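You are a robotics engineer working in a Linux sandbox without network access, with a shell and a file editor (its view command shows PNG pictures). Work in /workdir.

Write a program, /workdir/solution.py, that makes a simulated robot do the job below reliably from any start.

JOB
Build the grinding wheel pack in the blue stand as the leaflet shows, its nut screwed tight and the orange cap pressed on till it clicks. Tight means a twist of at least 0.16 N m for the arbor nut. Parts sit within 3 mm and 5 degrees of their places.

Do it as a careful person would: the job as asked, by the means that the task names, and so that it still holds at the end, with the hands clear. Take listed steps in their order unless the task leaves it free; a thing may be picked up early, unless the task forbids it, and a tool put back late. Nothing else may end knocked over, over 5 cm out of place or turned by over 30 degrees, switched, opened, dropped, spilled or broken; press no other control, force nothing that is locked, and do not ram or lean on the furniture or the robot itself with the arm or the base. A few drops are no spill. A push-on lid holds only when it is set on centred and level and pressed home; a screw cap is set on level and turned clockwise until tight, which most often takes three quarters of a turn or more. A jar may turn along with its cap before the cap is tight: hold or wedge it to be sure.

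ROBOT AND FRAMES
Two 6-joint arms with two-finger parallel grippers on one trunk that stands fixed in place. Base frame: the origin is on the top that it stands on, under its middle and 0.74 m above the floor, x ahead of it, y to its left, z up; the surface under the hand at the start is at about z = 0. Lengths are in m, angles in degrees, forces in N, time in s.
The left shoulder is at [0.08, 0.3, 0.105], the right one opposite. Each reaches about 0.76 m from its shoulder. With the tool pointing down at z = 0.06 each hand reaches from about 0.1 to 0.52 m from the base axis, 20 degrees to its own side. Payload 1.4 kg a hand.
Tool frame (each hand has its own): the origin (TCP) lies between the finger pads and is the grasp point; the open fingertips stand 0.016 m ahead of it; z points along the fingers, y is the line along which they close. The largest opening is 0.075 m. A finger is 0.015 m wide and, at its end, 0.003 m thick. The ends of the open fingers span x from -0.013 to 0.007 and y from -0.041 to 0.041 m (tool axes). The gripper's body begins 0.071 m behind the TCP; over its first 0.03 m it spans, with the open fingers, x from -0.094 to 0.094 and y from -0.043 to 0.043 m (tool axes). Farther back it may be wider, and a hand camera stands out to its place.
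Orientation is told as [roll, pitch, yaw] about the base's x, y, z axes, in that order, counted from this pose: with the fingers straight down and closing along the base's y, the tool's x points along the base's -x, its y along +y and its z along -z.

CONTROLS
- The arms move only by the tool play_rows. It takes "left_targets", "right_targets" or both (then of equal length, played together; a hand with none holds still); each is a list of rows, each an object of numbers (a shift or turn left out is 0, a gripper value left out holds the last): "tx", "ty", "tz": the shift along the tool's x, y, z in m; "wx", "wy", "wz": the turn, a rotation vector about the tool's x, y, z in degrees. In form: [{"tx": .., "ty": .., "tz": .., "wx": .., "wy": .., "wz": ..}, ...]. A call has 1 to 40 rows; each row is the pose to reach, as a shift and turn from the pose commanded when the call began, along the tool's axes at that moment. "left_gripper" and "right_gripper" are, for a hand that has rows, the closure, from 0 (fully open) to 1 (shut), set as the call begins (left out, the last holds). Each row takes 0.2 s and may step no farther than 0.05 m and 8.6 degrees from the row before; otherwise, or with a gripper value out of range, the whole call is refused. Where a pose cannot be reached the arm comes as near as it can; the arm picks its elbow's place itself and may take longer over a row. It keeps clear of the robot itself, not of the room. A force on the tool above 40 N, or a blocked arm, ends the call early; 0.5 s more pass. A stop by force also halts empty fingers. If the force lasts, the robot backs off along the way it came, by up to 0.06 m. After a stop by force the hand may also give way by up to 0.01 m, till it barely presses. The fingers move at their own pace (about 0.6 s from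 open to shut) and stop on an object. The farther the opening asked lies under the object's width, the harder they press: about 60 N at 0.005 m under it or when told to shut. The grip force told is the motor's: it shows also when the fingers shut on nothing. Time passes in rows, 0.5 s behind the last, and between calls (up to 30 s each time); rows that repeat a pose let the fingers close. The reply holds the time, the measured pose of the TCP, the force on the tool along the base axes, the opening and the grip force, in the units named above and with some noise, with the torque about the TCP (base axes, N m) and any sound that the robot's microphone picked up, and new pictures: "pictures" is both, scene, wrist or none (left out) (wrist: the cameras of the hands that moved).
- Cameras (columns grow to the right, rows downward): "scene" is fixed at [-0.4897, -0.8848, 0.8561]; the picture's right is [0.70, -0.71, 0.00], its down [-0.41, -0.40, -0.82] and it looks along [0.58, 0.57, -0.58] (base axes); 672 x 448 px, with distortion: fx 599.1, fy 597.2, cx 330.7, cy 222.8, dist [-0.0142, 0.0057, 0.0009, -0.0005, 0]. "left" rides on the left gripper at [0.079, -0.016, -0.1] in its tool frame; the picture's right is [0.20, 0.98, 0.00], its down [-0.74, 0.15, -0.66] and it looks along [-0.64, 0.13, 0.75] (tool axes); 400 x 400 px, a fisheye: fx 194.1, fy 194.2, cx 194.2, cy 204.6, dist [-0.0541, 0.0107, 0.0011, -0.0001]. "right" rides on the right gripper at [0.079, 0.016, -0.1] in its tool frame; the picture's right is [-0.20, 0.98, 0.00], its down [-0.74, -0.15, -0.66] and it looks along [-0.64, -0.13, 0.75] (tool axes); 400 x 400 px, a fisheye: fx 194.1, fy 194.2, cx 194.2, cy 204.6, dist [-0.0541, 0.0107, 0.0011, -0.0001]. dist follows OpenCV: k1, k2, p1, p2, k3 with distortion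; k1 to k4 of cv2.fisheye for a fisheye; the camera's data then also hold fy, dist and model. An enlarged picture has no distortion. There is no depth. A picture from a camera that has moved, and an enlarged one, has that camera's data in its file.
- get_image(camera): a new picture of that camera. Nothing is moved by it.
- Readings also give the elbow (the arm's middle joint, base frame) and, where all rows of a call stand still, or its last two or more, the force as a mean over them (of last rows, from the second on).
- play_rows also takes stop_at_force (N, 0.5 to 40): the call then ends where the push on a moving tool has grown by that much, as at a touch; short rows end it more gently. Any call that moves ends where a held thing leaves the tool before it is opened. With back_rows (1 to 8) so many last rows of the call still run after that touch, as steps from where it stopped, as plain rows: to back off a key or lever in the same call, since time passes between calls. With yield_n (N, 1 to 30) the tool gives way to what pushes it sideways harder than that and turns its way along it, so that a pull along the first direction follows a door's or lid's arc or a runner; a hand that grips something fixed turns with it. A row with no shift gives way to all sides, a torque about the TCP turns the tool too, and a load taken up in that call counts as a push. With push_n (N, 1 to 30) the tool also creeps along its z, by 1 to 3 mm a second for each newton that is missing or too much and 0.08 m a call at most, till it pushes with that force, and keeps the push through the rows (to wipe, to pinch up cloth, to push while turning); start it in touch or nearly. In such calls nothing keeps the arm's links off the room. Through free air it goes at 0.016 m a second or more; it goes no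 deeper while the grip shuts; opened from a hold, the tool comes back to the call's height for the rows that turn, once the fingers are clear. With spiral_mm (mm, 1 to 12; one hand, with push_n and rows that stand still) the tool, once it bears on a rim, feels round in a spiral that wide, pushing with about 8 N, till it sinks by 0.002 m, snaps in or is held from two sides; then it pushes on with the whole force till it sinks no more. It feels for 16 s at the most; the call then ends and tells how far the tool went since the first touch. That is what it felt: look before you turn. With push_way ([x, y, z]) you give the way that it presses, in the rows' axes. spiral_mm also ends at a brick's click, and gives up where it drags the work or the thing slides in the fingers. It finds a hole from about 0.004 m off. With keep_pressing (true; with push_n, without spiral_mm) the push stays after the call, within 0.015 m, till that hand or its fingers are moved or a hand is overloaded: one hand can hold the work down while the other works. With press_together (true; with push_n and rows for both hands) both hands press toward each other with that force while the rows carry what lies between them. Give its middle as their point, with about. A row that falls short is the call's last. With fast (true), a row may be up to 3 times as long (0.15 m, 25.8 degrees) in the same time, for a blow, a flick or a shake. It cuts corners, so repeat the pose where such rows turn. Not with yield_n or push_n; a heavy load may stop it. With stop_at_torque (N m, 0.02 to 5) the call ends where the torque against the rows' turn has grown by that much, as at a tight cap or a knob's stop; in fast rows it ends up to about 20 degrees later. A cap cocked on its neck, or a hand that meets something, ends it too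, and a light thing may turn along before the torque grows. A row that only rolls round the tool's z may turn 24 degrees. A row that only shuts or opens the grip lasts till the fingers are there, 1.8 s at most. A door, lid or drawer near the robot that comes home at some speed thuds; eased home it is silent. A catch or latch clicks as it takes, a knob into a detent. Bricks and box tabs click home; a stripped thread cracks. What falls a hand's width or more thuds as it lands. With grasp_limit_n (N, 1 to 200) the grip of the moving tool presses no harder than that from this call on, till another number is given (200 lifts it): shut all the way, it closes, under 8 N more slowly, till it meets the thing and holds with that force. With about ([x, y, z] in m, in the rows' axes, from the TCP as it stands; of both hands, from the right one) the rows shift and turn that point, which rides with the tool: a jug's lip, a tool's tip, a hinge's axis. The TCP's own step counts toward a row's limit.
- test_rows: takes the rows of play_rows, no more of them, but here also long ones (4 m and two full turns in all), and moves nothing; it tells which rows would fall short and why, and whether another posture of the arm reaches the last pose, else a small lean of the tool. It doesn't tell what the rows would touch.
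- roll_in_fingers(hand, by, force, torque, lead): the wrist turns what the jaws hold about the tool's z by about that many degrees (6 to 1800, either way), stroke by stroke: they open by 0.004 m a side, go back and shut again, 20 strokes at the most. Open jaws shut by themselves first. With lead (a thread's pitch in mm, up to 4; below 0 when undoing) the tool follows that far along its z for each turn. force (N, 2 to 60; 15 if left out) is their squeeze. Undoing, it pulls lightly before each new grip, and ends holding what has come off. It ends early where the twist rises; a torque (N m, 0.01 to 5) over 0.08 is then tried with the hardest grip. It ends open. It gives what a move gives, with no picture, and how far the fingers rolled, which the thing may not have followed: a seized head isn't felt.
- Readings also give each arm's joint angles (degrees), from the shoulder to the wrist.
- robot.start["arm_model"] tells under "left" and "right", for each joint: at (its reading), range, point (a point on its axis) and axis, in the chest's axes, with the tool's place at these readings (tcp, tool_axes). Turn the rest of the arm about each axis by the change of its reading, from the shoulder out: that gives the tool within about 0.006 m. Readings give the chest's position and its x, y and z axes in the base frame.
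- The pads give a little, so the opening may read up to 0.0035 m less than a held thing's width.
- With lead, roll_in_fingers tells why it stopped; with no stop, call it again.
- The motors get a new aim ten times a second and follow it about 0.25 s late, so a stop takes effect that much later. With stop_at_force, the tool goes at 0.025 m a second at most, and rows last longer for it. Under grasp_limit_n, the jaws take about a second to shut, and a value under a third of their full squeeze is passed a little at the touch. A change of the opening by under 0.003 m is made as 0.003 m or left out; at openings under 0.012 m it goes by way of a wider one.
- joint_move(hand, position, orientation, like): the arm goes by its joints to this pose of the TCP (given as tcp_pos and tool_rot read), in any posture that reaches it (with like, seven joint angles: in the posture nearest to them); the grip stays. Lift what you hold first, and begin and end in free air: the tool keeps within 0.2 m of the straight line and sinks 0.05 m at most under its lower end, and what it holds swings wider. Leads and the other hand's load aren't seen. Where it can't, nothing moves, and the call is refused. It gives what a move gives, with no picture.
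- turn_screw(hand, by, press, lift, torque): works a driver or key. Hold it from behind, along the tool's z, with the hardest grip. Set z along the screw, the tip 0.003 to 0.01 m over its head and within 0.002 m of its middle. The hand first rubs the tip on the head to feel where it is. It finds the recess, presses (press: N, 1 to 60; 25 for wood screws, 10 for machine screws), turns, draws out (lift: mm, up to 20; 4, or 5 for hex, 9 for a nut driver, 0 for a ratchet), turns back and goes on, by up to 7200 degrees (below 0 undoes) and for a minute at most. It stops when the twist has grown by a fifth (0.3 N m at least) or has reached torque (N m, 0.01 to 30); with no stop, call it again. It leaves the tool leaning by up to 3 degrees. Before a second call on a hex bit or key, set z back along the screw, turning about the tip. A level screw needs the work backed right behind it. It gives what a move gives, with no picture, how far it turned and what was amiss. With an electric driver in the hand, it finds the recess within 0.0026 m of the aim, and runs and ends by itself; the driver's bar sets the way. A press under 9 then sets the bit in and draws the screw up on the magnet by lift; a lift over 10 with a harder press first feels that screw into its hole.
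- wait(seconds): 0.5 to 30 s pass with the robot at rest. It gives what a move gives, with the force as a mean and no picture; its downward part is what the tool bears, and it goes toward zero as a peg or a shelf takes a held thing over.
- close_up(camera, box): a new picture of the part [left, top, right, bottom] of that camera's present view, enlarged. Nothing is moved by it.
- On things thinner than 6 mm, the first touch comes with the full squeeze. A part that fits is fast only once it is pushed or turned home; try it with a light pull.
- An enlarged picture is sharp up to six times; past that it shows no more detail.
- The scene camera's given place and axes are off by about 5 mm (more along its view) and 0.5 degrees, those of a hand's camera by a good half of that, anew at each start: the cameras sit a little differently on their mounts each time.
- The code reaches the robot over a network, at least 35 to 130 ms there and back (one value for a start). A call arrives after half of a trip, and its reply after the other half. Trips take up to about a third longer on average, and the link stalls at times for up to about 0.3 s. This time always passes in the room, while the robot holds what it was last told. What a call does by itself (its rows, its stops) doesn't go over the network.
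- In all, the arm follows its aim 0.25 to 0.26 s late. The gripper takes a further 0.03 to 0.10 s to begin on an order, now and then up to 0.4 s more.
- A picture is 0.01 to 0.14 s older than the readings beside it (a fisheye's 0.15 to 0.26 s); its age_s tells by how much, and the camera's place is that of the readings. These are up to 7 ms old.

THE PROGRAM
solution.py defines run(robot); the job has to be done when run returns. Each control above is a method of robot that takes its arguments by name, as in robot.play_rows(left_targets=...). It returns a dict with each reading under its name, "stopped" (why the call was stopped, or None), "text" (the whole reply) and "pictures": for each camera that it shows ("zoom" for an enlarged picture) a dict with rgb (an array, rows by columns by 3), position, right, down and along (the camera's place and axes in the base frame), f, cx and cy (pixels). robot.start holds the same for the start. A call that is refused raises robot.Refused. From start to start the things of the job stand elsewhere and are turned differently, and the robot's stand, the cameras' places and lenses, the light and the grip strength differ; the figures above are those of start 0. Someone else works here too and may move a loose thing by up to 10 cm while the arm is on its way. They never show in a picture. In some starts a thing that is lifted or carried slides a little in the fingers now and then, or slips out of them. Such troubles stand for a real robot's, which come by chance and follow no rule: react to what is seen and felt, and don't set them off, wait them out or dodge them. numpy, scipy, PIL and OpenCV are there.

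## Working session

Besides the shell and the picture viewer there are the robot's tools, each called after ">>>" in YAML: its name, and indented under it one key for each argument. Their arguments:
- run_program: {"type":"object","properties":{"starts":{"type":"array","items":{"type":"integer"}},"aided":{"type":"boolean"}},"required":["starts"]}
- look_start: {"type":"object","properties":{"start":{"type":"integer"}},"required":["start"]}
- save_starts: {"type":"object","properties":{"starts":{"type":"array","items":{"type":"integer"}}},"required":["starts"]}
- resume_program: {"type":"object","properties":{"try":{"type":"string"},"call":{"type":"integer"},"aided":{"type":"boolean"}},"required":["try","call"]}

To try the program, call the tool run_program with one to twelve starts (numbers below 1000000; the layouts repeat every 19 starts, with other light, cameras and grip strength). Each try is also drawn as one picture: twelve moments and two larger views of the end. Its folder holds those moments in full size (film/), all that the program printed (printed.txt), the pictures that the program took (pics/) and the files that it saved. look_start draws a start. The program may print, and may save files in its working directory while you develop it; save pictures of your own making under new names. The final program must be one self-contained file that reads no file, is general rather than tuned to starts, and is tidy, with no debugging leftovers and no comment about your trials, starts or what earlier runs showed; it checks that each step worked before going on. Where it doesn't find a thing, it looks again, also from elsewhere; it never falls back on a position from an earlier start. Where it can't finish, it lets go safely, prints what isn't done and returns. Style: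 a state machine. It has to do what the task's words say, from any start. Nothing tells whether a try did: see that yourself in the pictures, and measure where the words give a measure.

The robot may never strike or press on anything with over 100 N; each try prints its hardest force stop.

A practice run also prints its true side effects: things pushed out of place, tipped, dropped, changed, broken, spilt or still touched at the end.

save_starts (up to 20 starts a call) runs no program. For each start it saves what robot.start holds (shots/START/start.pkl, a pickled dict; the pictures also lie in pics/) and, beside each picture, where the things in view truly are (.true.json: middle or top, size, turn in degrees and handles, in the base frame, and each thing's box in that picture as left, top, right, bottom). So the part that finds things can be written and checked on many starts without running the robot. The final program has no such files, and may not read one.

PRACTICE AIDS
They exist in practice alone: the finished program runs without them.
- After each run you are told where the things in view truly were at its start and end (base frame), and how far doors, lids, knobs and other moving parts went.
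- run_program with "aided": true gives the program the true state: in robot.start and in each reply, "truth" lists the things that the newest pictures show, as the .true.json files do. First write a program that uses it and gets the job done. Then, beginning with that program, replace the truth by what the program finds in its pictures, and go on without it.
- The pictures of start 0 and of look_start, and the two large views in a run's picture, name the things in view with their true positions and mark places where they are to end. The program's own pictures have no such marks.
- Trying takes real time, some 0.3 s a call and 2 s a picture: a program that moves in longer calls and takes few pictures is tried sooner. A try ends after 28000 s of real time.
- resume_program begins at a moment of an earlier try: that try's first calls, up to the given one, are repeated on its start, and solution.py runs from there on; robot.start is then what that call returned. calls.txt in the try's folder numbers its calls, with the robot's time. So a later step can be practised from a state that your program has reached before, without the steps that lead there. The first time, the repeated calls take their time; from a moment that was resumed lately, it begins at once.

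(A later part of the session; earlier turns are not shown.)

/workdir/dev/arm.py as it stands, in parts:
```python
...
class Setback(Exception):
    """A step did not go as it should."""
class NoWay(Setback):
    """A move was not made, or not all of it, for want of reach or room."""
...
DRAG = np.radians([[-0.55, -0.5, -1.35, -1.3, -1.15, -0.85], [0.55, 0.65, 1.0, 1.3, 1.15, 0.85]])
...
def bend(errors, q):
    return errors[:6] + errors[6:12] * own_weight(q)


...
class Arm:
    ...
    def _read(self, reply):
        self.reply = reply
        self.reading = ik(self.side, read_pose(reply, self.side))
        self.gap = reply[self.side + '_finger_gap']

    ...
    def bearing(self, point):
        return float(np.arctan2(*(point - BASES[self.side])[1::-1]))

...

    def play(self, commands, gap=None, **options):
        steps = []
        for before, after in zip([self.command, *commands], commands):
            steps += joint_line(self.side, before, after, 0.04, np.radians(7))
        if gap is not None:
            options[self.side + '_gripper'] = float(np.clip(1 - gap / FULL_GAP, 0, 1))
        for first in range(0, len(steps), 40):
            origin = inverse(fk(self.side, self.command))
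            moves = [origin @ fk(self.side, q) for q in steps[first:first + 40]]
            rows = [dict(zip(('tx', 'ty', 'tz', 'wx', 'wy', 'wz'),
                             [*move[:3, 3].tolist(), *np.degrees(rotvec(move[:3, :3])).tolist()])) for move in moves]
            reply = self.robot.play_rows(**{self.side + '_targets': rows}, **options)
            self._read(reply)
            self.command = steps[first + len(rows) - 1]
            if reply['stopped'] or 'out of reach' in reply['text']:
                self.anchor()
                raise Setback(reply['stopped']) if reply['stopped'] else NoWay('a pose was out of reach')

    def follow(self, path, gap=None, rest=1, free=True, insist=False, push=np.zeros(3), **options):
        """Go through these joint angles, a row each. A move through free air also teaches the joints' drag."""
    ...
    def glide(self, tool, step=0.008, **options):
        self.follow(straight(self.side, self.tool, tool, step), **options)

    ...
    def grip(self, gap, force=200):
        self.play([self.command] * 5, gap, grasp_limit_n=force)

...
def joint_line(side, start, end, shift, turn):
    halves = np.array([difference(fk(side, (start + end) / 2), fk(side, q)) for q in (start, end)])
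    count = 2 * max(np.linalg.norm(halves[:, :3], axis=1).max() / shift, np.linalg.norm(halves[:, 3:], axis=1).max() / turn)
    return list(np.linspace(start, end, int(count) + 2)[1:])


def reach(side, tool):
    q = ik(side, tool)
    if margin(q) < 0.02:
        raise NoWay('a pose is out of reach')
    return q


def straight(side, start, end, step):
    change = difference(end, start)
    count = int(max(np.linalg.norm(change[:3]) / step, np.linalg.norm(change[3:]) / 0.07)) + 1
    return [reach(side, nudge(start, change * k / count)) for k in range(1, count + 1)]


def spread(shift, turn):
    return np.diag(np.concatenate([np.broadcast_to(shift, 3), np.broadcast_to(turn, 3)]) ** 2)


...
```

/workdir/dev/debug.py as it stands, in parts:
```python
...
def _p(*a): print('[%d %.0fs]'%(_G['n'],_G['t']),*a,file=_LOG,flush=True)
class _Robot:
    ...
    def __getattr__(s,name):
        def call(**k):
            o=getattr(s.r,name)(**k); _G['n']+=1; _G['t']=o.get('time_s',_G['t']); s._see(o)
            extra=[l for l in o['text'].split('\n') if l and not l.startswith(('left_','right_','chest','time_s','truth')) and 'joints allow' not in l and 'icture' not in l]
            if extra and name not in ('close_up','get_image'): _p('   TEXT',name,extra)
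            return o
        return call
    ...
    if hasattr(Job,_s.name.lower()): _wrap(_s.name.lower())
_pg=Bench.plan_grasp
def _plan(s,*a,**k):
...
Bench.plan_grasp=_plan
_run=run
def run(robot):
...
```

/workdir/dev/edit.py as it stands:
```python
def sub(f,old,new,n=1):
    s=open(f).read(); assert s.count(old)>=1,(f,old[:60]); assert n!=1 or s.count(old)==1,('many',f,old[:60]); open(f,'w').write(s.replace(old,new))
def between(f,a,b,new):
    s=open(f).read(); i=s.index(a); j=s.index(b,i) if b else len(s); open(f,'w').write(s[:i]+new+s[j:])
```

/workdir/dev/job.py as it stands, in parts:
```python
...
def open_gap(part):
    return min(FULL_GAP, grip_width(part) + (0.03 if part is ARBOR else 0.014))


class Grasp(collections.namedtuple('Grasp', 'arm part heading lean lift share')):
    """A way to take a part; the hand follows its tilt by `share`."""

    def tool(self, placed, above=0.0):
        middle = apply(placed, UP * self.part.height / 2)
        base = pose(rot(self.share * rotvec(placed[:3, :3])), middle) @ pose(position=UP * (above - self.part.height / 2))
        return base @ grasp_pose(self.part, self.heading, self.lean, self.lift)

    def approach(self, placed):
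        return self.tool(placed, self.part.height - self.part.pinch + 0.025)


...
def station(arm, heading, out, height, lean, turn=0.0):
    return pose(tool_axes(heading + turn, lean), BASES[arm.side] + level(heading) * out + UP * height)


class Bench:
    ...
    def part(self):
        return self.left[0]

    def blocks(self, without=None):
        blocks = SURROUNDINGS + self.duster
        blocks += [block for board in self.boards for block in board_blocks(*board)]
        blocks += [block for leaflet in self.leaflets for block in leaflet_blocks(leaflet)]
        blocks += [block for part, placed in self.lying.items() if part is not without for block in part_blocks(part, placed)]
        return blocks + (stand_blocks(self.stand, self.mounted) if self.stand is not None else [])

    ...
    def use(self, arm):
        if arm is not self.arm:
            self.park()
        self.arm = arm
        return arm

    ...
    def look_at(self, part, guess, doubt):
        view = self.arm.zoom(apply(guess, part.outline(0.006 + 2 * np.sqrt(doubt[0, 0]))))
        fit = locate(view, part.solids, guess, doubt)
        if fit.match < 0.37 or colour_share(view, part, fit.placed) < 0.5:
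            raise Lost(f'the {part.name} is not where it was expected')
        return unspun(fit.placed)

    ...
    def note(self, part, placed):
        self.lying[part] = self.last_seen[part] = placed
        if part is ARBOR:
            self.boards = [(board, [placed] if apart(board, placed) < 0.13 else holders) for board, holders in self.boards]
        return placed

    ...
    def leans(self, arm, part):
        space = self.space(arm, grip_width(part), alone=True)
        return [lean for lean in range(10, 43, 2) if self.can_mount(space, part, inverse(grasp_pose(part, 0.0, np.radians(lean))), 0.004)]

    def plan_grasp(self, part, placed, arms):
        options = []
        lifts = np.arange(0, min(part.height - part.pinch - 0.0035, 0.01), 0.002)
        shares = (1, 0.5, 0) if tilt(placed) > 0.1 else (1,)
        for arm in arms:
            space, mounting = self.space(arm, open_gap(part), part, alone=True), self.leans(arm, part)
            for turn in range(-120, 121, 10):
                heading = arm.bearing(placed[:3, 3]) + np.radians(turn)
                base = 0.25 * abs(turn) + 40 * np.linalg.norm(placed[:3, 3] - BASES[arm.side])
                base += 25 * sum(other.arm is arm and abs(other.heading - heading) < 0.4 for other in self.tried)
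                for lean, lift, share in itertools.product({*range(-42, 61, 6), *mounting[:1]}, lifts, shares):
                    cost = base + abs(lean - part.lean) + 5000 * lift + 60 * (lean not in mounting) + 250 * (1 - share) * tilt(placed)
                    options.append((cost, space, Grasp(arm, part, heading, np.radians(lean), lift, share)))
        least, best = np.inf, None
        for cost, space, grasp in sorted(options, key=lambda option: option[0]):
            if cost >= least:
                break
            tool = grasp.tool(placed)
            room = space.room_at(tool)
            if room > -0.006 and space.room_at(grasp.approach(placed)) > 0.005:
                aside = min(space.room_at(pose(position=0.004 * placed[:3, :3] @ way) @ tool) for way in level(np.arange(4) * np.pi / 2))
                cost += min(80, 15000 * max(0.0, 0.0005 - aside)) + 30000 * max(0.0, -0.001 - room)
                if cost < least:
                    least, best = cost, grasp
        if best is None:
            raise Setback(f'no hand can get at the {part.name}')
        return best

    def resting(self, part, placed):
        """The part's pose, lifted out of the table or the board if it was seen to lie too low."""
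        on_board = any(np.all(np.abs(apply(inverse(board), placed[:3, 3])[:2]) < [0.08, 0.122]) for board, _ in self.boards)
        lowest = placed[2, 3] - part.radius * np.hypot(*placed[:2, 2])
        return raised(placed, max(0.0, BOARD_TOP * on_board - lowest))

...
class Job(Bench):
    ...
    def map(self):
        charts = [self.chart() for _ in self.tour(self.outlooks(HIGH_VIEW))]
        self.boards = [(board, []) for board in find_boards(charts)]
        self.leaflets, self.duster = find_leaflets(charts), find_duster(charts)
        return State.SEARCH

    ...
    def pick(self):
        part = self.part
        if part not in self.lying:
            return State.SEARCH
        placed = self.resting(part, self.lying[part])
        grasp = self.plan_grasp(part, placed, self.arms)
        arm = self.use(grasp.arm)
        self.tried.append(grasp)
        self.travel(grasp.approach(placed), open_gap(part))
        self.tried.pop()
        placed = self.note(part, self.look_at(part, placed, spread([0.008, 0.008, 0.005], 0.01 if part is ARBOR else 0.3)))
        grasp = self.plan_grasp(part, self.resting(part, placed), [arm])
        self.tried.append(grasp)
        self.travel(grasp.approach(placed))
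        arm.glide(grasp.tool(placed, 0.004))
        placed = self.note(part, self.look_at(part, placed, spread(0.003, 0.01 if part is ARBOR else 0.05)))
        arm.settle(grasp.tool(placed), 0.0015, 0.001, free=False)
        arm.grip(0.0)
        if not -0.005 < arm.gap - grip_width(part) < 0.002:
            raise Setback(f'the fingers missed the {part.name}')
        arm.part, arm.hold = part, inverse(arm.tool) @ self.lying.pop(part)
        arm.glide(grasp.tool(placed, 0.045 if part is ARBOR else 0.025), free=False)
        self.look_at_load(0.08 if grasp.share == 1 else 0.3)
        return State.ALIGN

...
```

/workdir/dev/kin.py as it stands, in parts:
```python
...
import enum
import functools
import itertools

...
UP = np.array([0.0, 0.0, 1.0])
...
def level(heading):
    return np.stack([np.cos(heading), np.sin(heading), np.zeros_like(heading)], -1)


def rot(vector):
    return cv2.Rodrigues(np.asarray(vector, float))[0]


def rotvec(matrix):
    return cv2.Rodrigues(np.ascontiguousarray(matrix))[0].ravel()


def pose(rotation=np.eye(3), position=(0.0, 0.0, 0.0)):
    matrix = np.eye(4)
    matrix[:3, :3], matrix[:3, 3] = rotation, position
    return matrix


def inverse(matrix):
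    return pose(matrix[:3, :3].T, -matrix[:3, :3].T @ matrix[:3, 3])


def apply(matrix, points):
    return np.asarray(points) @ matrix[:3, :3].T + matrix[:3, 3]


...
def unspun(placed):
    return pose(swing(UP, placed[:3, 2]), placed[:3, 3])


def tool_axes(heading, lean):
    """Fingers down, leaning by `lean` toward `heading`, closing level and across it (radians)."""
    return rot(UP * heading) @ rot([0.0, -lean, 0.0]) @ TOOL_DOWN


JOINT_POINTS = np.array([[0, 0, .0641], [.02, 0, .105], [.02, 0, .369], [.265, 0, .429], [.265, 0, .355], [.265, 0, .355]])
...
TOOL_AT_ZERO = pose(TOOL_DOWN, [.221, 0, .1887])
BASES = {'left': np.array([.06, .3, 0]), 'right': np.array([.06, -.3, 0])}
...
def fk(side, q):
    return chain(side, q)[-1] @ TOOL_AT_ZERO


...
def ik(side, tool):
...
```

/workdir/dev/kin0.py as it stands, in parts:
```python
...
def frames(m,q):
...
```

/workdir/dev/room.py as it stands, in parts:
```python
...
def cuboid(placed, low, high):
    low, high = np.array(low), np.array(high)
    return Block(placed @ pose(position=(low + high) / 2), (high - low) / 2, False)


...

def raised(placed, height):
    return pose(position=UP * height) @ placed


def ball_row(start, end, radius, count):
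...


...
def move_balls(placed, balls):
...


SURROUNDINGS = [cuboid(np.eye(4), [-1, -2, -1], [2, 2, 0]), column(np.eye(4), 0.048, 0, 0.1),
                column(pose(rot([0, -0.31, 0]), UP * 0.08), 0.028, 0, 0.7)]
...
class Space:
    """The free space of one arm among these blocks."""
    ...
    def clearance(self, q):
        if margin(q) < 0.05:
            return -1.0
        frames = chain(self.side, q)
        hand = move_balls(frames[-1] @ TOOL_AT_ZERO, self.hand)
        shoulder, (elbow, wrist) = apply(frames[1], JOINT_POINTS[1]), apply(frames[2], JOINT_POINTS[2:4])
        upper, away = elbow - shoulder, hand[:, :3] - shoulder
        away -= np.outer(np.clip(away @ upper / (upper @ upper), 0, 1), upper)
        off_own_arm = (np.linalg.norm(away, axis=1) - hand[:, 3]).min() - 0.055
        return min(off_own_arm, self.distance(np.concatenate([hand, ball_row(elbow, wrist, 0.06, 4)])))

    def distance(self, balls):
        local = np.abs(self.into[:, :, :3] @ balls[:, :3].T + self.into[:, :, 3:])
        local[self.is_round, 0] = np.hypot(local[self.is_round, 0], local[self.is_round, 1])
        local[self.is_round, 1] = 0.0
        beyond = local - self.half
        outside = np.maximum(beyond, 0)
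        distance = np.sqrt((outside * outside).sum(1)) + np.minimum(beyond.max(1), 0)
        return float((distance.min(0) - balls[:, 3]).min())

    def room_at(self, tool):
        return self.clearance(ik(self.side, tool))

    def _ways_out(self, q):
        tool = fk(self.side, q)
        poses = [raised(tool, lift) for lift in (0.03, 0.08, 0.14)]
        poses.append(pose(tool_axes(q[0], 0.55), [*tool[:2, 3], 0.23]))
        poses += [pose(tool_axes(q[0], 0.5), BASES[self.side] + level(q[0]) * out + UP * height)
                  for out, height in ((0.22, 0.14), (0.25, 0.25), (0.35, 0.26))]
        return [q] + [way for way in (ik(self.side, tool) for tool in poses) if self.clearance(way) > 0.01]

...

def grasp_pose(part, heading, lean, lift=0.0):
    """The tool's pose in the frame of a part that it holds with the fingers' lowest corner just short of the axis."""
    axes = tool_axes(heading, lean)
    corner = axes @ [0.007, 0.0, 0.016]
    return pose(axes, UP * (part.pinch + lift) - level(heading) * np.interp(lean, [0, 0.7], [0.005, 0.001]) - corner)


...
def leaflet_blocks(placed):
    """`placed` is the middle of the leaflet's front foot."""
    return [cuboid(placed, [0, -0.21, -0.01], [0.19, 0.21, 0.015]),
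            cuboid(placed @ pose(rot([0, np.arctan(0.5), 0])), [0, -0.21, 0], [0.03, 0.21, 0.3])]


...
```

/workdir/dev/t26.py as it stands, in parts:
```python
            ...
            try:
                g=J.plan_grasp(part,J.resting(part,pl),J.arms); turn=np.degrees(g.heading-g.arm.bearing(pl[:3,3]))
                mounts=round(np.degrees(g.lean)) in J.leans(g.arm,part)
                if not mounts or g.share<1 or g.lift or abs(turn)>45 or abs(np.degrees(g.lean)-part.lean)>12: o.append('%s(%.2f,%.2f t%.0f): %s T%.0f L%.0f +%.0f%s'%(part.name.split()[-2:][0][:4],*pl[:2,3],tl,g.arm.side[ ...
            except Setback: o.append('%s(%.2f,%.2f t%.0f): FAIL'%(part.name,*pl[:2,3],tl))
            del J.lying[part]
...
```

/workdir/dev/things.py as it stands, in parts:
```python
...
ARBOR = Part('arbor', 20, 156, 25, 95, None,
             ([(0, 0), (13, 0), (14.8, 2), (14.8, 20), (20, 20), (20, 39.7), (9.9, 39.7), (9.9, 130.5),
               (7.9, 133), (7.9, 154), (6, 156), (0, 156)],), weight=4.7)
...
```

View /tmp/a.png

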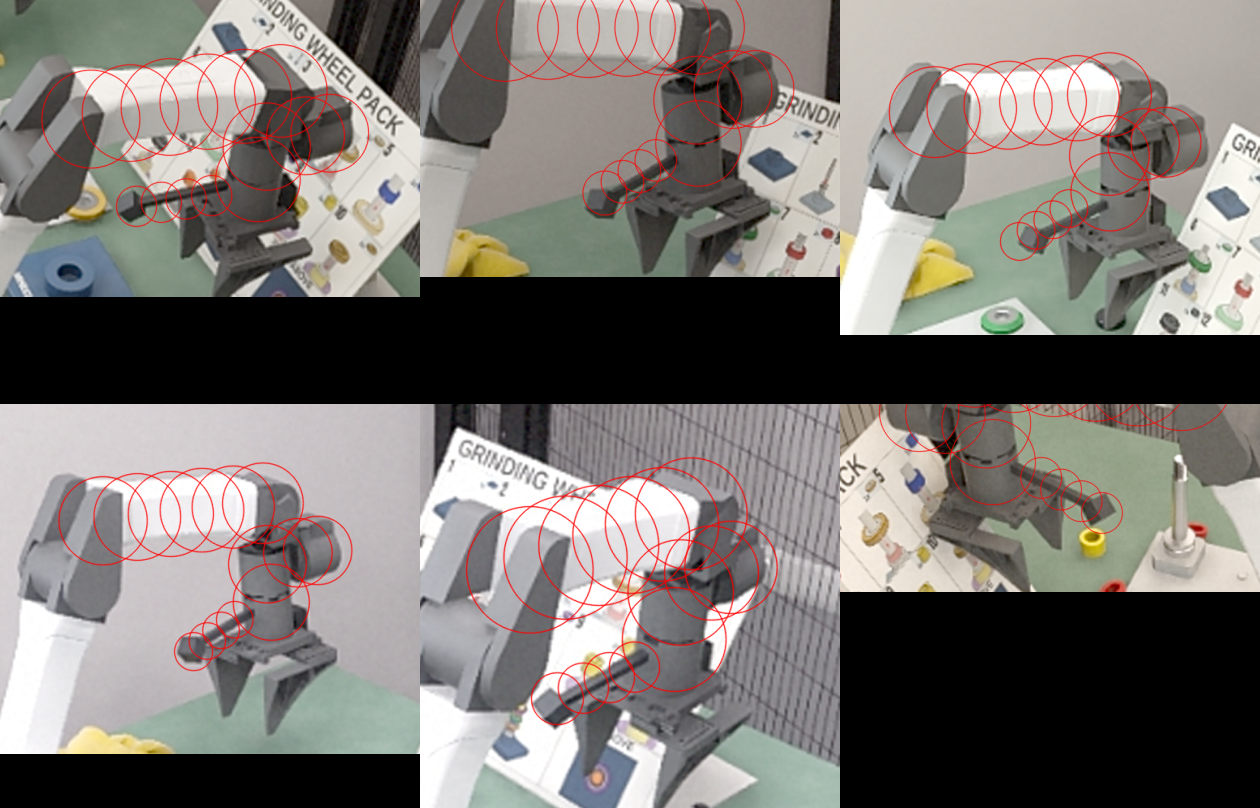

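```bash
cd /workdir/dev && python - <<'EOF'
from edit import *
sub('kin.py',"import functools\nimport itertools","import heapq\nimport itertools")
between('room.py',"        hand = move_balls(frames[-1] @ TOOL_AT_ZERO","    def distance",'''        hand = move_balls(frames[-1] @ TOOL_AT_ZERO, self.hand)
        shoulder, elbow = apply(frames[1], JOINT_POINTS[1:3])
        upper, away = elbow - shoulder, hand[:, :3] - shoulder
        away -= np.outer(np.clip(away @ upper / (upper @ upper), 0, 1), upper)
        off_own_arm = (np.linalg.norm(away, axis=1) - hand[:, 3]).min() - 0.05
        return min(off_own_arm, self.distance(np.concatenate([hand, *map(move_balls, frames[1:], LINK_BALLS)])))

''')
sub('room.py',"SURROUNDINGS = [","""LINK_BALLS = [ball_row([0.02, 0, 0.25], [0.02, 0, 0.369], 0.05, 3), ball_row([0.06, 0, 0.42], [0.265, 0, 0.429], 0.047, 6),
              ball_row([0.31, 0, 0.36], [0.34, 0, 0.355], 0.042, 2)]
SURROUNDINGS = [""")
between('room.py',"    def _ways_out","def grasp_pose",'''    def _stopovers(self, q):
        tool = fk(self.side, q)
        poses = [raised(tool, lift) for lift in (0.03, 0.08, 0.14)]
        poses.append(pose(tool_axes(q[0], 0.55), [*tool[:2, 3], 0.23]))
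        poses += [pose(tool_axes(q[0], 0.5), BASES[self.side] + level(q[0]) * out + UP * height)
                  for out, height in ((0.22, 0.14), (0.25, 0.25), (0.35, 0.26))]
        scattered = [near for near in np.random.default_rng(0).normal(q, 0.3, (100, 6)) if 0.08 < fk(self.side, near)[2, 3] < 0.3]
        return [way for way in [*(ik(self.side, tool) for tool in poses), *scattered] if self.clearance(way) > 0.012]

    def route(self, start, goal):
        """Joint angles that lead from start to goal, by the shortest free way over some stopovers."""
        ends = [(fk(self.side, q)[:3, 3], self.clearance(q) - 0.002) for q in (start, goal)]

        def is_free(first, last):
            for q in joint_line(self.side, first, last, 0.012, 0.1):
                tcp = fk(self.side, q)[:3, 3]
                if self.clearance(q) < min(0.02, *(room + 0.1 * np.linalg.norm(tcp - end) for end, room in ends)):
                    return False
            return True

        if is_free(start, goal):
            return joint_line(self.side, start, goal, 0.03, 0.09)
        nodes = np.array([start, goal, *(way for q in (start, goal, (start + goal) / 2) for way in self._stopovers(q))])
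        lengths = np.linalg.norm((nodes[:, None] - nodes) * [1, 1, 1, 0.5, 0.3, 0.2], axis=2) + 0.1
        queue, reached = [(0.0, 0.0, [0])], set()
        while queue:
            _, gone, way = heapq.heappop(queue)
            if way[-1] in reached or len(way) > 1 and not is_free(*nodes[way[-2:]]):
                continue
            if way[-1] == 1:
                return [q for a, b in zip(way, way[1:]) for q in joint_line(self.side, nodes[a], nodes[b], 0.03, 0.09)]
            reached.add(way[-1])
            for node, length in enumerate(gone + lengths[way[-1]]):
                heapq.heappush(queue, (length + lengths[node, 1], length, way + [node]))
        raise NoWay('there is no free way')


''')
sub('room.py',"""    return [cuboid(placed, [0, -0.21, -0.01], [0.19, 0.21, 0.015]),""","""    return [cuboid(placed, [0, -0.21, -0.01], [0.19, 0.21, 0.015]), cuboid(unspun(placed), [0.26, -2, -1], [1, 2, 1]),""")
sub('arm.py',"""            origin = inverse(fk(self.side, self.command))
            moves = [origin @ fk(self.side, q) for q in steps[first:first + 40]]
            rows = [dict(zip(('tx', 'ty', 'tz', 'wx', 'wy', 'wz'),
                             [*move[:3, 3].tolist(), *np.degrees(rotvec(move[:3, :3])).tolist()])) for move in moves]
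            reply = self.robot.play_rows(**{self.side + '_targets': rows}, **options)
            self._read(reply)
            self.command = steps[first + len(rows) - 1]
""","""            reply = self.robot.play_rows(**self._rows(steps[first:first + 40]), **options)
            self._read(reply)
            self.command = steps[first:first + 40][-1]
""")
sub('arm.py',"    def play(self",'''    def _rows(self, commands):
        moves = [inverse(fk(self.side, self.command)) @ fk(self.side, q) for q in commands]
        return {self.side + '_targets': [
            dict(zip(('tx', 'ty', 'tz', 'wx', 'wy', 'wz'), [*move[:3, 3].tolist(), *np.degrees(rotvec(move[:3, :3])).tolist()]))
            for move in moves]}

    def can_follow(self, path):
        """Whether the robot would let the arm go this way, and settle at its end from any side."""
        leads = [DRAG[1] * [a, b, c, c, a, a] for a, b, c in itertools.product((1, -1), repeat=3)]
        path = [*path[::-1][::len(path) // 25 + 1][::-1], *(path[-1] + leads)]
        return 'short' not in self.robot.test_rows(**self._rows([q - bend(self.errors, q) for q in path]))['text']

    def play(self''')
between('job.py',"class Grasp(","    def approach",'''class Grasp(collections.namedtuple('Grasp', 'arm part heading lean lift roll')):
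    """A way to take a part, told in the part's frame."""

    def tool(self, placed, above=0.0):
        rolled = placed @ pose(rot(self.roll * level(self.heading)), UP * self.part.height / 2)
        return rolled @ grasp_pose(self.part, self.heading, self.lean, self.lift + above - self.part.height / 2)

''')
between('job.py',"    def plan_grasp","    def resting",'''    def grasps(self, part, placed, arms):
        """The ways to take the part that touch nothing else, the best first."""
        options, spaces = [], {}
        holds = [(lift, roll) for lift in np.arange(0, 0.009, 0.002) for roll in (0.0, 0.12, -0.12, 0.24, -0.24)
                 if part.pinch + lift + part.radius * abs(roll) < part.height - (0.002 if roll else 0.0035) and not (roll and part is ARBOR)]
        for arm in arms:
            space, mounting = self.space(arm, open_gap(part), part, alone=True), self.leans(arm, part)
            spaces[arm] = space, Space(arm.side, [block for block in self.blocks(part) if top(block) > 0.09], space.hand)
            for turn in range(-120, 121, 10):
                heading = arm.bearing(placed[:3, 3]) + np.radians(turn)
                base = 0.25 * abs(turn) + 40 * np.linalg.norm(placed[:3, 3] - BASES[arm.side])
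                base += 25 * sum(other.arm is arm and abs(other.heading - heading) < 0.4 for other in self.tried)
                for lean, (lift, roll) in itertools.product({*range(-54, 61, 6), *mounting[:1]}, holds):
                    cost = base + abs(lean - part.lean) + 5000 * lift + 60 * (lean not in mounting) + 250 * abs(roll)
                    options.append((cost, len(options), False, Grasp(arm, part, heading, np.radians(lean), lift, roll)))
        heapq.heapify(options)
        while options:
            cost, number, is_free, grasp = heapq.heappop(options)
            if is_free:
                yield grasp
                continue
            (space, among_tall), tool = spaces[grasp.arm], grasp.tool(placed)
            room = space.room_at(tool)
            if room > -0.006 and min(space.room_at(grasp.approach(placed)), among_tall.room_at(tool)) > 0.003:
                aside = min(space.room_at(pose(position=0.004 * placed[:3, :3] @ way) @ tool) for way in level(np.arange(4) * np.pi / 2))
                cost += min(80, 15000 * max(0.0, 0.0005 - aside)) + 30000 * max(0.0, -0.001 - room)
                heapq.heappush(options, (cost + 2000 * max(0.0, 0.025 - among_tall.room_at(tool)), number, True, grasp))

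    def come_to(self, part, placed, arms):
        """Bring a hand over the part for the best grasp that it can get to."""
        for grasp in itertools.islice(self.grasps(part, self.resting(part, placed), arms), 80):
            arm = self.use(grasp.arm)
            if abs(arm.gap - open_gap(part)) > 0.004:
                arm.grip(open_gap(part))
            try:
                path = self.space(arm).route(arm.q, reach(arm.side, grasp.approach(placed)))
                if not arm.can_follow(path + straight(arm.side, grasp.approach(placed), grasp.tool(placed), 0.02)):
                    continue
            except NoWay:
                continue
            self.tried.append(grasp)
            arm.follow(path)
            return self.tried.pop()
        raise Setback(f'no hand can get at the {part.name}')

''')
sub('room.py',"def raised(","""def top(block):
    return block.placed[2, 3] + np.abs(block.placed[2, :3]) @ block.half


def raised(""")
between('job.py',"        placed = self.resting(part, self.lying[part])\n","        arm.glide(grasp.tool(placed, 0.004))",'''        placed = self.resting(part, self.lying[part])
        arm = self.come_to(part, placed, self.arms).arm
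        placed = self.note(part, self.look_at(part, placed, spread([0.008, 0.008, 0.005], 0.01 if part is ARBOR else 0.3)))
        grasp = self.come_to(part, placed, [arm])
        self.tried.append(grasp)
''')
sub('job.py',"0.08 if grasp.share == 1 else 0.3","0.3 if grasp.roll else 0.08")
between('debug.py',"_pg=Bench.plan_grasp","_run=run",'''_pg=Bench.grasps
def _plan(s,*a,**k):
    for g in _pg(s,*a,**k):
        _p('  grasp',g.arm.side,'turn %.0f lean %.0f lift %s'%(np.degrees(g.heading-g.arm.bearing(a[1][:3,3])),np.degrees(g.lean),g.lift),g.roll); yield g
Bench.grasps=_plan
''')
sub('debug.py',"and 'icture' not in l]","and 'icture' not in l and 'every row is' not in l]")
sub('debug.py',"_p('   TEXT',name,extra)","_p('   TEXT',name,extra)\n            if 'leant' in o['text']: print(_G['n'],extra[0][:60])")
sub('t26.py',"g=J.plan_grasp(part,J.resting(part,pl),J.arms);","g=next(J.grasps(part,J.resting(part,pl),J.arms)); sp=J.space(g.arm,open_gap(part),alone=True); sp.route(ik(g.arm.side,station(g.arm,0.,.23,.25,.5)),ik(g.arm.side,g.approach(pl)));")
sub('t26.py',"g.share<1 or","g.roll or"); sub('t26.py',"' s%s'%g.share if g.share<1","' roll%s'%g.roll if g.roll"); sub('t26.py',"except Setback:","except (Setback,StopIteration):")
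EOF
python t26.py; ./build.sh debug.py
```

```text
0 red(0.23,-0.25 t27): l T10 L30 +4; yell(0.14,-0.25 t0): l T-50 L42 +0 4s
1 arbo(0.51,0.31 t0): l T-70 L30 +0 3s
2 oran(0.28,-0.20 t0): l T0 L24 +0 3s
3 cup(0.17,0.34 t0): l T40 L16 +0 roll0.12 2s
4 oran(0.20,-0.33 t0): r T-80 L16 +0 2s
5 red(0.52,-0.13 t0): r T50 L32 +0; yell(0.07,-0.11 t0): r T60 L32 +0 2s
6 blue(0.16,-0.28 t17): l T-60 L54 +0 PASS; cup(0.48,0.15 t0): l T-50 L36 +0; bras(0.06,0.14 t0): l T-70 L30 +0 3s
7 arbo(0.15,0.40 t0): l T80 L24 +0 3s
8  3s
9 arbo(0.26,0.03 t18): l T-10 L42 +0 PASS; oran(0.40,-0.20 t29): r T0 L30 +0 roll-0.12 3s
10  2s
11 red(0.18,-0.37 t0): r T80 L36 +0; arbo(0.56,0.13 t0): l T0 L24 +0 PASS; oran(0.13,-0.24 t0): l T-50 L42 +0 PASS 4s
12  2s
13  2s
14 blue(0.06,-0.46 t0): r T-60 L30 +0 2s
15 arbo(0.53,0.31 t0): l T-70 L30 +0 1s
16 yell(0.36,-0.56 t19): r T-50 L24 +0; arbo(0.51,0.17 t0): l T0 L24 +0 PASS; oran(0.19,-0.29 t0): r T-90 L16 +0 2s
17 cup(0.50,0.33 t0): l T-60 L30 +0 2s
18 blue(0.57,-0.13 t0): r T70 L42 +0; cup(0.16,0.33 t0): l T50 L-24 +0 PASS; arbo(0.49,0.39 t0): l T-60 L24 +0; oran(0.34,-0.30 t0): r T0 L28 +0 3s
```

>>> run_program:
  starts: [6,11,0,9,18,16]
  aided: true

```text
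start 6: the program ran to its end; ended at 370 s after 229 calls; force stops 0; side effects: none; picture: runs/024_start6/film.png
truly, at the start (base frame, m): arbor stand middle [0.248, -0.101, 0.023], turned -90.0 degrees; grinding arbor middle [0.298, -0.463, 0.087], turned -89.0 degrees; red spacer middle [0.297, -0.521, 0.009], turned 14.0 degrees; gold flat wheel middle [0.332, 0.037, 0.013], turned -23.0 degrees; blue spacer middle [0.153, -0.285, 0.012], turned -67.0 degrees; green bevel wheel middle [0.309, 0.213, 0.014], turned -92.0 degrees; red spacer middle [0.355, -0.38, 0.009], turned -105.0 degrees; purple cup wheel middle [0.477, 0.153, 0.009], turned 69.0 degrees; yellow spacer middle [0.413, -0.451, 0.011], turned -77.0 degrees; brass washer middle [0.062, 0.143, 0.004], turned -52.0 degrees; arbor nut middle [0.185, 0.221, 0.014], turned -113.0 degrees; thread cap middle [0.261, -0.218, 0.008], turned 5.0 degrees; spacer board middle [0.255, -0.378, 0.015], turned -89.0 degrees; leaflet middle [0.519, -0.116, 0.133], turned -92.0 degrees; duster middle [0.236, 0.392, 0.023], its own corners [[0.281, 0.43, 0.001], [0.337, 0.334, 0.002], [0.233, 0.406, 0.058], [0.212, 0.495, 0.001]], 23% lying open; wheel board middle [0.264, 0.129, 0.007], turned -92.0 degrees
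truly, at the end (base frame, m): arbor stand middle [0.248, -0.101, 0.023], turned -90.0 degrees; grinding arbor middle [0.248, -0.1, 0.103], turned 28.0 degrees; gold flat wheel middle [0.248, -0.1, 0.08], turned -44.0 degrees; blue spacer middle [0.153, -0.285, 0.012], turned -67.0 degrees; green bevel wheel middle [0.309, 0.213, 0.014], turned -92.0 degrees; red spacer middle [0.355, -0.38, 0.009], turned -105.0 degrees; purple cup wheel middle [0.477, 0.153, 0.009], turned 69.0 degrees; yellow spacer middle [0.413, -0.451, 0.011], turned -77.0 degrees; brass washer middle [0.062, 0.143, 0.004], turned -52.0 degrees; arbor nut middle [0.185, 0.22, 0.014], turned -113.0 degrees; thread cap middle [0.261, -0.218, 0.008], turned 5.0 degrees; spacer board middle [0.255, -0.378, 0.015], turned -89.0 degrees; leaflet middle [0.519, -0.116, 0.133], turned -92.0 degrees; wheel board middle [0.264, 0.129, 0.007], turned -92.0 degrees
setback 193 pick blue spacer : a pose was out of reach
setback 201 pick blue spacer : a pose was out of reach
setback 216 pick blue spacer : a pose was out of reach
~~~~~~~~~~~~~~^^^^^^^^^^^^^^^^^^^^^^^^^^^^^^^^^^^^^^^^^^^^^^^^^^^^^^^^^^^^^^^^^^^^^^^^^^^^^
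  File "solution.py", line 557, in can_follow
    return 'short' not in self.robot.test_rows(**self._rows([q - bend(self.errors, q) for q in path]))['text']
                          ~~~~~~~~~~~~~~~~~~~~^^^^^^^^^^^^^^^^^^^^^^^^^^^^^^^^^^^^^^^^^^^^^^^^^^^^^^^^
  File "solution.py", line 1522, in call
    o=getattr(s.r,name)(**k); _G['n']+=1; _G['t']=o.get('time_s',_G['t']); s._see(o)
           ~~~~~~~~~~~~^^
Refused: row 25 goes too far

calls 228 cpu 62

start 11: the program ran to its end; ended at 556 s after 331 calls; force stops 0; side effects: none; picture: runs/024_start11/film.png
truly, at the start (base frame, m): arbor stand middle [0.293, -0.179, 0.023], turned -90.0 degrees; grinding arbor middle [0.354, -0.494, 0.087], turned -94.0 degrees; red spacer middle [0.177, -0.373, 0.005], turned 158.0 degrees; gold flat wheel middle [0.373, -0.042, 0.013], turned 7.0 degrees; blue spacer middle [0.165, -0.439, 0.008], turned -37.0 degrees; green bevel wheel middle [0.363, 0.155, 0.014], turned -90.0 degrees; red spacer middle [0.288, -0.648, 0.005], turned 27.0 degrees; purple cup wheel middle [0.111, -0.097, 0.009], turned 176.0 degrees; yellow spacer middle [0.391, -0.295, 0.019], turned -69.0 degrees; brass washer middle [0.094, 0.098, 0.004], turned -94.0 degrees; arbor nut middle [0.563, 0.131, 0.006], turned -109.0 degrees; duster middle [0.286, 0.342, 0.023], its own corners [[0.331, 0.38, 0.001], [0.387, 0.284, 0.002], [0.283, 0.356, 0.058], [0.262, 0.445, 0.001]], 23% lying open; spacer board middle [0.317, -0.406, 0.015], turned -94.0 degrees; leaflet middle [0.573, -0.162, 0.133], turned -87.0 degrees; wheel board middle [0.32, 0.07, 0.007], turned -90.0 degrees
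truly, at the end (base frame, m): arbor stand middle [0.293, -0.179, 0.023], turned -90.0 degrees; grinding arbor middle [0.294, -0.179, 0.103], turned -33.0 degrees; red spacer middle [0.293, -0.179, 0.117], turned -64.0 degrees; gold flat wheel middle [0.293, -0.179, 0.08], turned -8.0 degrees; green bevel wheel middle [0.293, -0.179, 0.106], turned -119.0 degrees; purple cup wheel middle [0.293, -0.179, 0.131], turned 159.0 degrees; brass washer middle [0.294, -0.178, 0.154], turned -162.0 degrees; arbor nut middle [0.55, 0.136, 0.006], turned -109.0 degrees; duster middle [0.286, 0.342, 0.023], its own corners [[0.331, 0.38, 0.001], [0.387, 0.284, 0.002], [0.283, 0.356, 0.058], [0.262, 0.445, 0.001]], 23% lying open; spacer board middle [0.318, -0.406, 0.015], turned -94.0 degrees; wheel board middle [0.32, 0.07, 0.007], turned -90.0 degrees
setback 330 pick arbor nut : the arbor nut is not where it was expected
setback 330 recover arbor nut : a pose is out of reach
setback 330 recover arbor nut : a pose is out of reach
setback 330 recover arbor nut : a pose is out of reach
Not done: arbor nut, orange cap
calls 331 cpu 51

start 0: the program ran to its end; ended at 575 s after 638 calls; force stops 0; side effects: none; picture: runs/024_start0/film.png
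truly, at the start (base frame, m): arbor stand middle [0.298, -0.087, 0.023], turned -88.0 degrees; grinding arbor middle [0.363, -0.395, 0.087], turned -90.0 degrees; red spacer middle [0.398, -0.262, 0.013], turned 62.0 degrees; gold flat wheel middle [0.388, 0.064, 0.013], turned 117.0 degrees; blue spacer middle [0.411, -0.088, 0.008], turned -166.0 degrees; green bevel wheel middle [0.363, 0.255, 0.014], turned -90.0 degrees; red spacer middle [0.228, -0.253, 0.011], turned 53.0 degrees; purple cup wheel middle [0.16, 0.065, 0.009], turned -88.0 degrees; brass washer middle [0.49, 0.229, 0.004], turned 126.0 degrees; arbor nut middle [0.082, 0.131, 0.006], turned 92.0 degrees; thread cap middle [0.162, -0.507, 0.008], turned 155.0 degrees; spacer board middle [0.32, -0.31, 0.015], turned -90.0 degrees; wheel board middle [0.32, 0.17, 0.007], turned -90.0 degrees; duster middle [0.286, 0.442, 0.023], its own corners [[0.331, 0.48, 0.001], [0.387, 0.384, 0.002], [0.283, 0.456, 0.058], [0.262, 0.545, 0.001]], 23% lying open; leaflet middle [0.568, -0.076, 0.133], turned -95.0 degrees
truly, at the end (base frame, m): arbor stand middle [0.298, -0.087, 0.023], turned -88.0 degrees; grinding arbor middle [0.298, -0.087, 0.103], turned -32.0 degrees; gold flat wheel middle [0.298, -0.087, 0.08], turned 96.0 degrees; blue spacer middle [0.298, -0.087, 0.093], turned -174.0 degrees; green bevel wheel middle [0.298, -0.087, 0.106], turned -138.0 degrees; red spacer middle [0.298, -0.087, 0.117], turned 141.0 degrees; purple cup wheel middle [0.298, -0.087, 0.131], turned -78.0 degrees; yellow spacer middle [0.137, -0.247, 0.011], turned 71.0 degrees; brass washer middle [0.49, 0.229, 0.004], turned 126.0 degrees; arbor nut middle [0.082, 0.131, 0.006], turned 92.0 degrees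; thread cap middle [0.162, -0.507, 0.008], turned 155.0 degrees; duster middle [0.286, 0.442, 0.023], its own corners [[0.331, 0.48, 0.001], [0.387, 0.384, 0.002], [0.283, 0.456, 0.058], [0.262, 0.545, 0.001]], 23% lying open; spacer board middle [0.32, -0.31, 0.015], turned -90.0 degrees; wheel board middle [0.32, 0.17, 0.007], turned -90.0 degrees
setback 223 pick second red spacer : a pose was out of reach
setback 390 pick yellow spacer : no hand can get at the yellow spacer
setback 472 pick yellow spacer : no hand can get at the yellow spacer
setback 554 pick yellow spacer : no hand can get at the yellow spacer
setback 636 pick yellow spacer : no hand can get at the yellow spacer
Not done: yellow spacer, brass washer, arbor nut, orange cap
calls 638 cpu 70

start 9: the program ran to its end; ended at 1079 s after 570 calls; force stops 0; side effects: none; picture: runs/024_start9/film.png
truly, at the start (base frame, m): arbor stand middle [0.282, -0.077, 0.023], turned -93.0 degrees; grinding arbor middle [0.366, -0.384, 0.087], turned -85.0 degrees; red spacer middle [0.237, -0.308, 0.013], turned 51.0 degrees; gold flat wheel middle [0.377, 0.117, 0.013], turned -180.0 degrees; blue spacer middle [0.337, -0.251, 0.016], turned -146.0 degrees; green bevel wheel middle [0.379, 0.245, 0.014], turned -95.0 degrees; red spacer middle [0.236, -0.381, 0.013], turned 136.0 degrees; purple cup wheel middle [0.283, 0.303, 0.015], turned 177.0 degrees; yellow spacer middle [0.154, -0.5, 0.011], turned -125.0 degrees; brass washer middle [0.396, -0.034, 0.004], turned -89.0 degrees; arbor nut middle [0.263, 0.031, 0.012], turned -92.0 degrees; thread cap middle [0.403, -0.202, 0.013], turned 46.0 degrees; spacer board middle [0.316, -0.303, 0.015], turned -85.0 degrees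; wheel board middle [0.33, 0.164, 0.007], turned -95.0 degrees; duster middle [0.286, 0.442, 0.023], its own corners [[0.331, 0.48, 0.001], [0.387, 0.384, 0.002], [0.283, 0.456, 0.058], [0.262, 0.545, 0.001]], 23% lying open; leaflet middle [0.572, -0.095, 0.133], turned -91.0 degrees
truly, at the end (base frame, m): arbor stand middle [0.282, -0.077, 0.023], turned -93.0 degrees; grinding arbor middle [0.282, -0.077, 0.103], turned -177.0 degrees; gold flat wheel middle [0.282, -0.077, 0.08], turned 15.0 degrees; green bevel wheel middle [0.282, -0.077, 0.106], turned 70.0 degrees; purple cup wheel middle [0.282, -0.077, 0.131], turned -95.0 degrees; yellow spacer middle [0.282, -0.077, 0.139], turned -136.0 degrees; brass washer middle [0.282, -0.077, 0.154], turned 116.0 degrees; arbor nut middle [0.282, -0.077, 0.165], turned 175.0 degrees; thread cap middle [0.282, -0.077, 0.181], turned 85.0 degrees; duster middle [0.286, 0.442, 0.023], its own corners [[0.331, 0.48, 0.001], [0.387, 0.384, 0.002], [0.283, 0.456, 0.058], [0.262, 0.545, 0.001]], 23% lying open; spacer board middle [0.316, -0.303, 0.015], turned -85.0 degrees; wheel board middle [0.331, 0.165, 0.007], turned -95.0 degrees
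setback 322 pick arbor nut : stopped in row 5 (left hand): the arm was blocked (hand on something outside); the commanded pose is now the measured one
calls 570 cpu 62

start 18: the program ran to its end; ended at 992 s after 524 calls; force stops 0; side effects: none; picture: runs/024_start18/film.png
truly, at the start (base frame, m): arbor stand middle [0.284, 0.113, 0.023], turned -94.0 degrees; grinding arbor middle [0.363, -0.195, 0.087], turned -90.0 degrees; red spacer middle [0.239, -0.286, 0.005], turned -64.0 degrees; gold flat wheel middle [0.314, 0.297, 0.013], turned 25.0 degrees; blue spacer middle [0.571, -0.129, 0.008], turned 160.0 degrees; green bevel wheel middle [0.363, 0.455, 0.014], turned -90.0 degrees; red spacer middle [0.174, -0.06, 0.005], turned -8.0 degrees; purple cup wheel middle [0.162, 0.332, 0.009], turned 86.0 degrees; yellow spacer middle [0.401, -0.074, 0.019], turned -23.0 degrees; brass washer middle [0.392, 0.334, 0.012], turned 37.0 degrees; arbor nut middle [0.487, 0.39, 0.006], turned 172.0 degrees; thread cap middle [0.336, -0.297, 0.008], turned 89.0 degrees; wheel board middle [0.32, 0.37, 0.007], turned -90.0 degrees; spacer board middle [0.32, -0.11, 0.015], turned -90.0 degrees; leaflet middle [0.582, 0.125, 0.133], turned -87.0 degrees; duster middle [0.286, 0.642, 0.023], its own corners [[0.331, 0.68, 0.001], [0.387, 0.584, 0.002], [0.283, 0.656, 0.058], [0.262, 0.745, 0.001]], 23% lying open
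truly, at the end (base frame, m): gold flat wheel middle [0.284, 0.114, 0.08], turned 150.0 degrees; green bevel wheel middle [0.284, 0.114, 0.106], turned 15.0 degrees; purple cup wheel middle [0.284, 0.113, 0.131], turned 158.0 degrees; yellow spacer middle [0.284, 0.113, 0.139], turned 171.0 degrees; brass washer middle [0.284, 0.113, 0.154], turned 128.0 degrees; arbor nut middle [0.284, 0.114, 0.165], turned 50.0 degrees; thread cap middle [0.284, 0.114, 0.181], turned 150.0 degrees; duster middle [0.286, 0.642, 0.023], its own corners [[0.331, 0.68, 0.001], [0.387, 0.584, 0.002], [0.283, 0.656, 0.058], [0.262, 0.745, 0.001]], 23% lying open; wheel board middle [0.32, 0.37, 0.007], turned -90.0 degrees; spacer board middle [0.32, -0.11, 0.015], turned -90.0 degrees
calls 524 cpu 59

start 16: the program ran to its end; ended at 388 s after 239 calls; force stops 0; side effects: none; picture: runs/024_start16/film.png
truly, at the start (base frame, m): arbor stand middle [0.287, -0.168, 0.023], turned -86.0 degrees; grinding arbor middle [0.363, -0.495, 0.087], turned -90.0 degrees; red spacer middle [0.22, -0.435, 0.009], turned 99.0 degrees; gold flat wheel middle [0.235, 0.162, 0.013], turned 116.0 degrees; blue spacer middle [0.282, -0.381, 0.016], turned -164.0 degrees; green bevel wheel middle [0.362, 0.155, 0.014], turned -90.0 degrees; red spacer middle [0.412, -0.227, 0.005], turned -50.0 degrees; purple cup wheel middle [0.135, 0.014, 0.009], turned 132.0 degrees; yellow spacer middle [0.359, -0.552, 0.015], turned -96.0 degrees; brass washer middle [0.421, -0.047, 0.009], turned -91.0 degrees; arbor nut middle [0.506, 0.169, 0.006], turned 139.0 degrees; thread cap middle [0.191, -0.286, 0.008], turned -36.0 degrees; duster middle [0.286, 0.342, 0.023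], its own corners [[0.331, 0.38, 0.001], [0.387, 0.284, 0.002], [0.283, 0.356, 0.058], [0.262, 0.445, 0.001]], 23% lying open; spacer board middle [0.32, -0.41, 0.015], turned -90.0 degrees; leaflet middle [0.575, -0.164, 0.133], turned -91.0 degrees; wheel board middle [0.32, 0.07, 0.007], turned -90.0 degrees
truly, at the end (base frame, m): arbor stand middle [0.287, -0.168, 0.023], turned -86.0 degrees; grinding arbor middle [0.305, -0.178, 0.11], turned -38.0 degrees; red spacer middle [0.406, -0.109, 0.005], turned 47.0 degrees; gold flat wheel middle [0.406, -0.172, 0.005], turned 53.0 degrees; blue spacer middle [0.272, -0.11, 0.028], turned 162.0 degrees; green bevel wheel middle [0.153, 0.062, 0.006], turned -91.0 degrees; red spacer middle [0.412, -0.227, 0.005], turned -50.0 degrees; purple cup wheel middle [0.132, 0.01, 0.009], turned 131.0 degrees; yellow spacer middle [0.359, -0.552, 0.015], turned -96.0 degrees; brass washer middle [0.421, -0.047, 0.009], turned -91.0 degrees; arbor nut middle [0.506, 0.169, 0.006], turned 139.0 degrees; thread cap middle [0.191, -0.286, 0.008], turned -36.0 degrees; duster middle [0.286, 0.342, 0.023], its own corners [[0.331, 0.38, 0.001], [0.387, 0.284, 0.002], [0.283, 0.356, 0.058], [0.262, 0.445, 0.001]], 23% lying open; spacer board middle [0.32, -0.41, 0.015], turned -90.0 degrees; wheel board middle [0.32, 0.07, 0.007], turned -90.0 degrees
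setback 194 align blue spacer : the stand is not where it was
setback 223 align green bevel wheel : the stand is not where it was
setback 228 align green bevel wheel : the stand is not where it was
setback 233 align green bevel wheel : the stand is not where it was
setback 238 align green bevel wheel : the stand is not where it was
Not done: green bevel wheel, second red spacer, purple cup wheel, yellow spacer, brass washer, arbor nut, orange cap
calls 239 cpu 40
```

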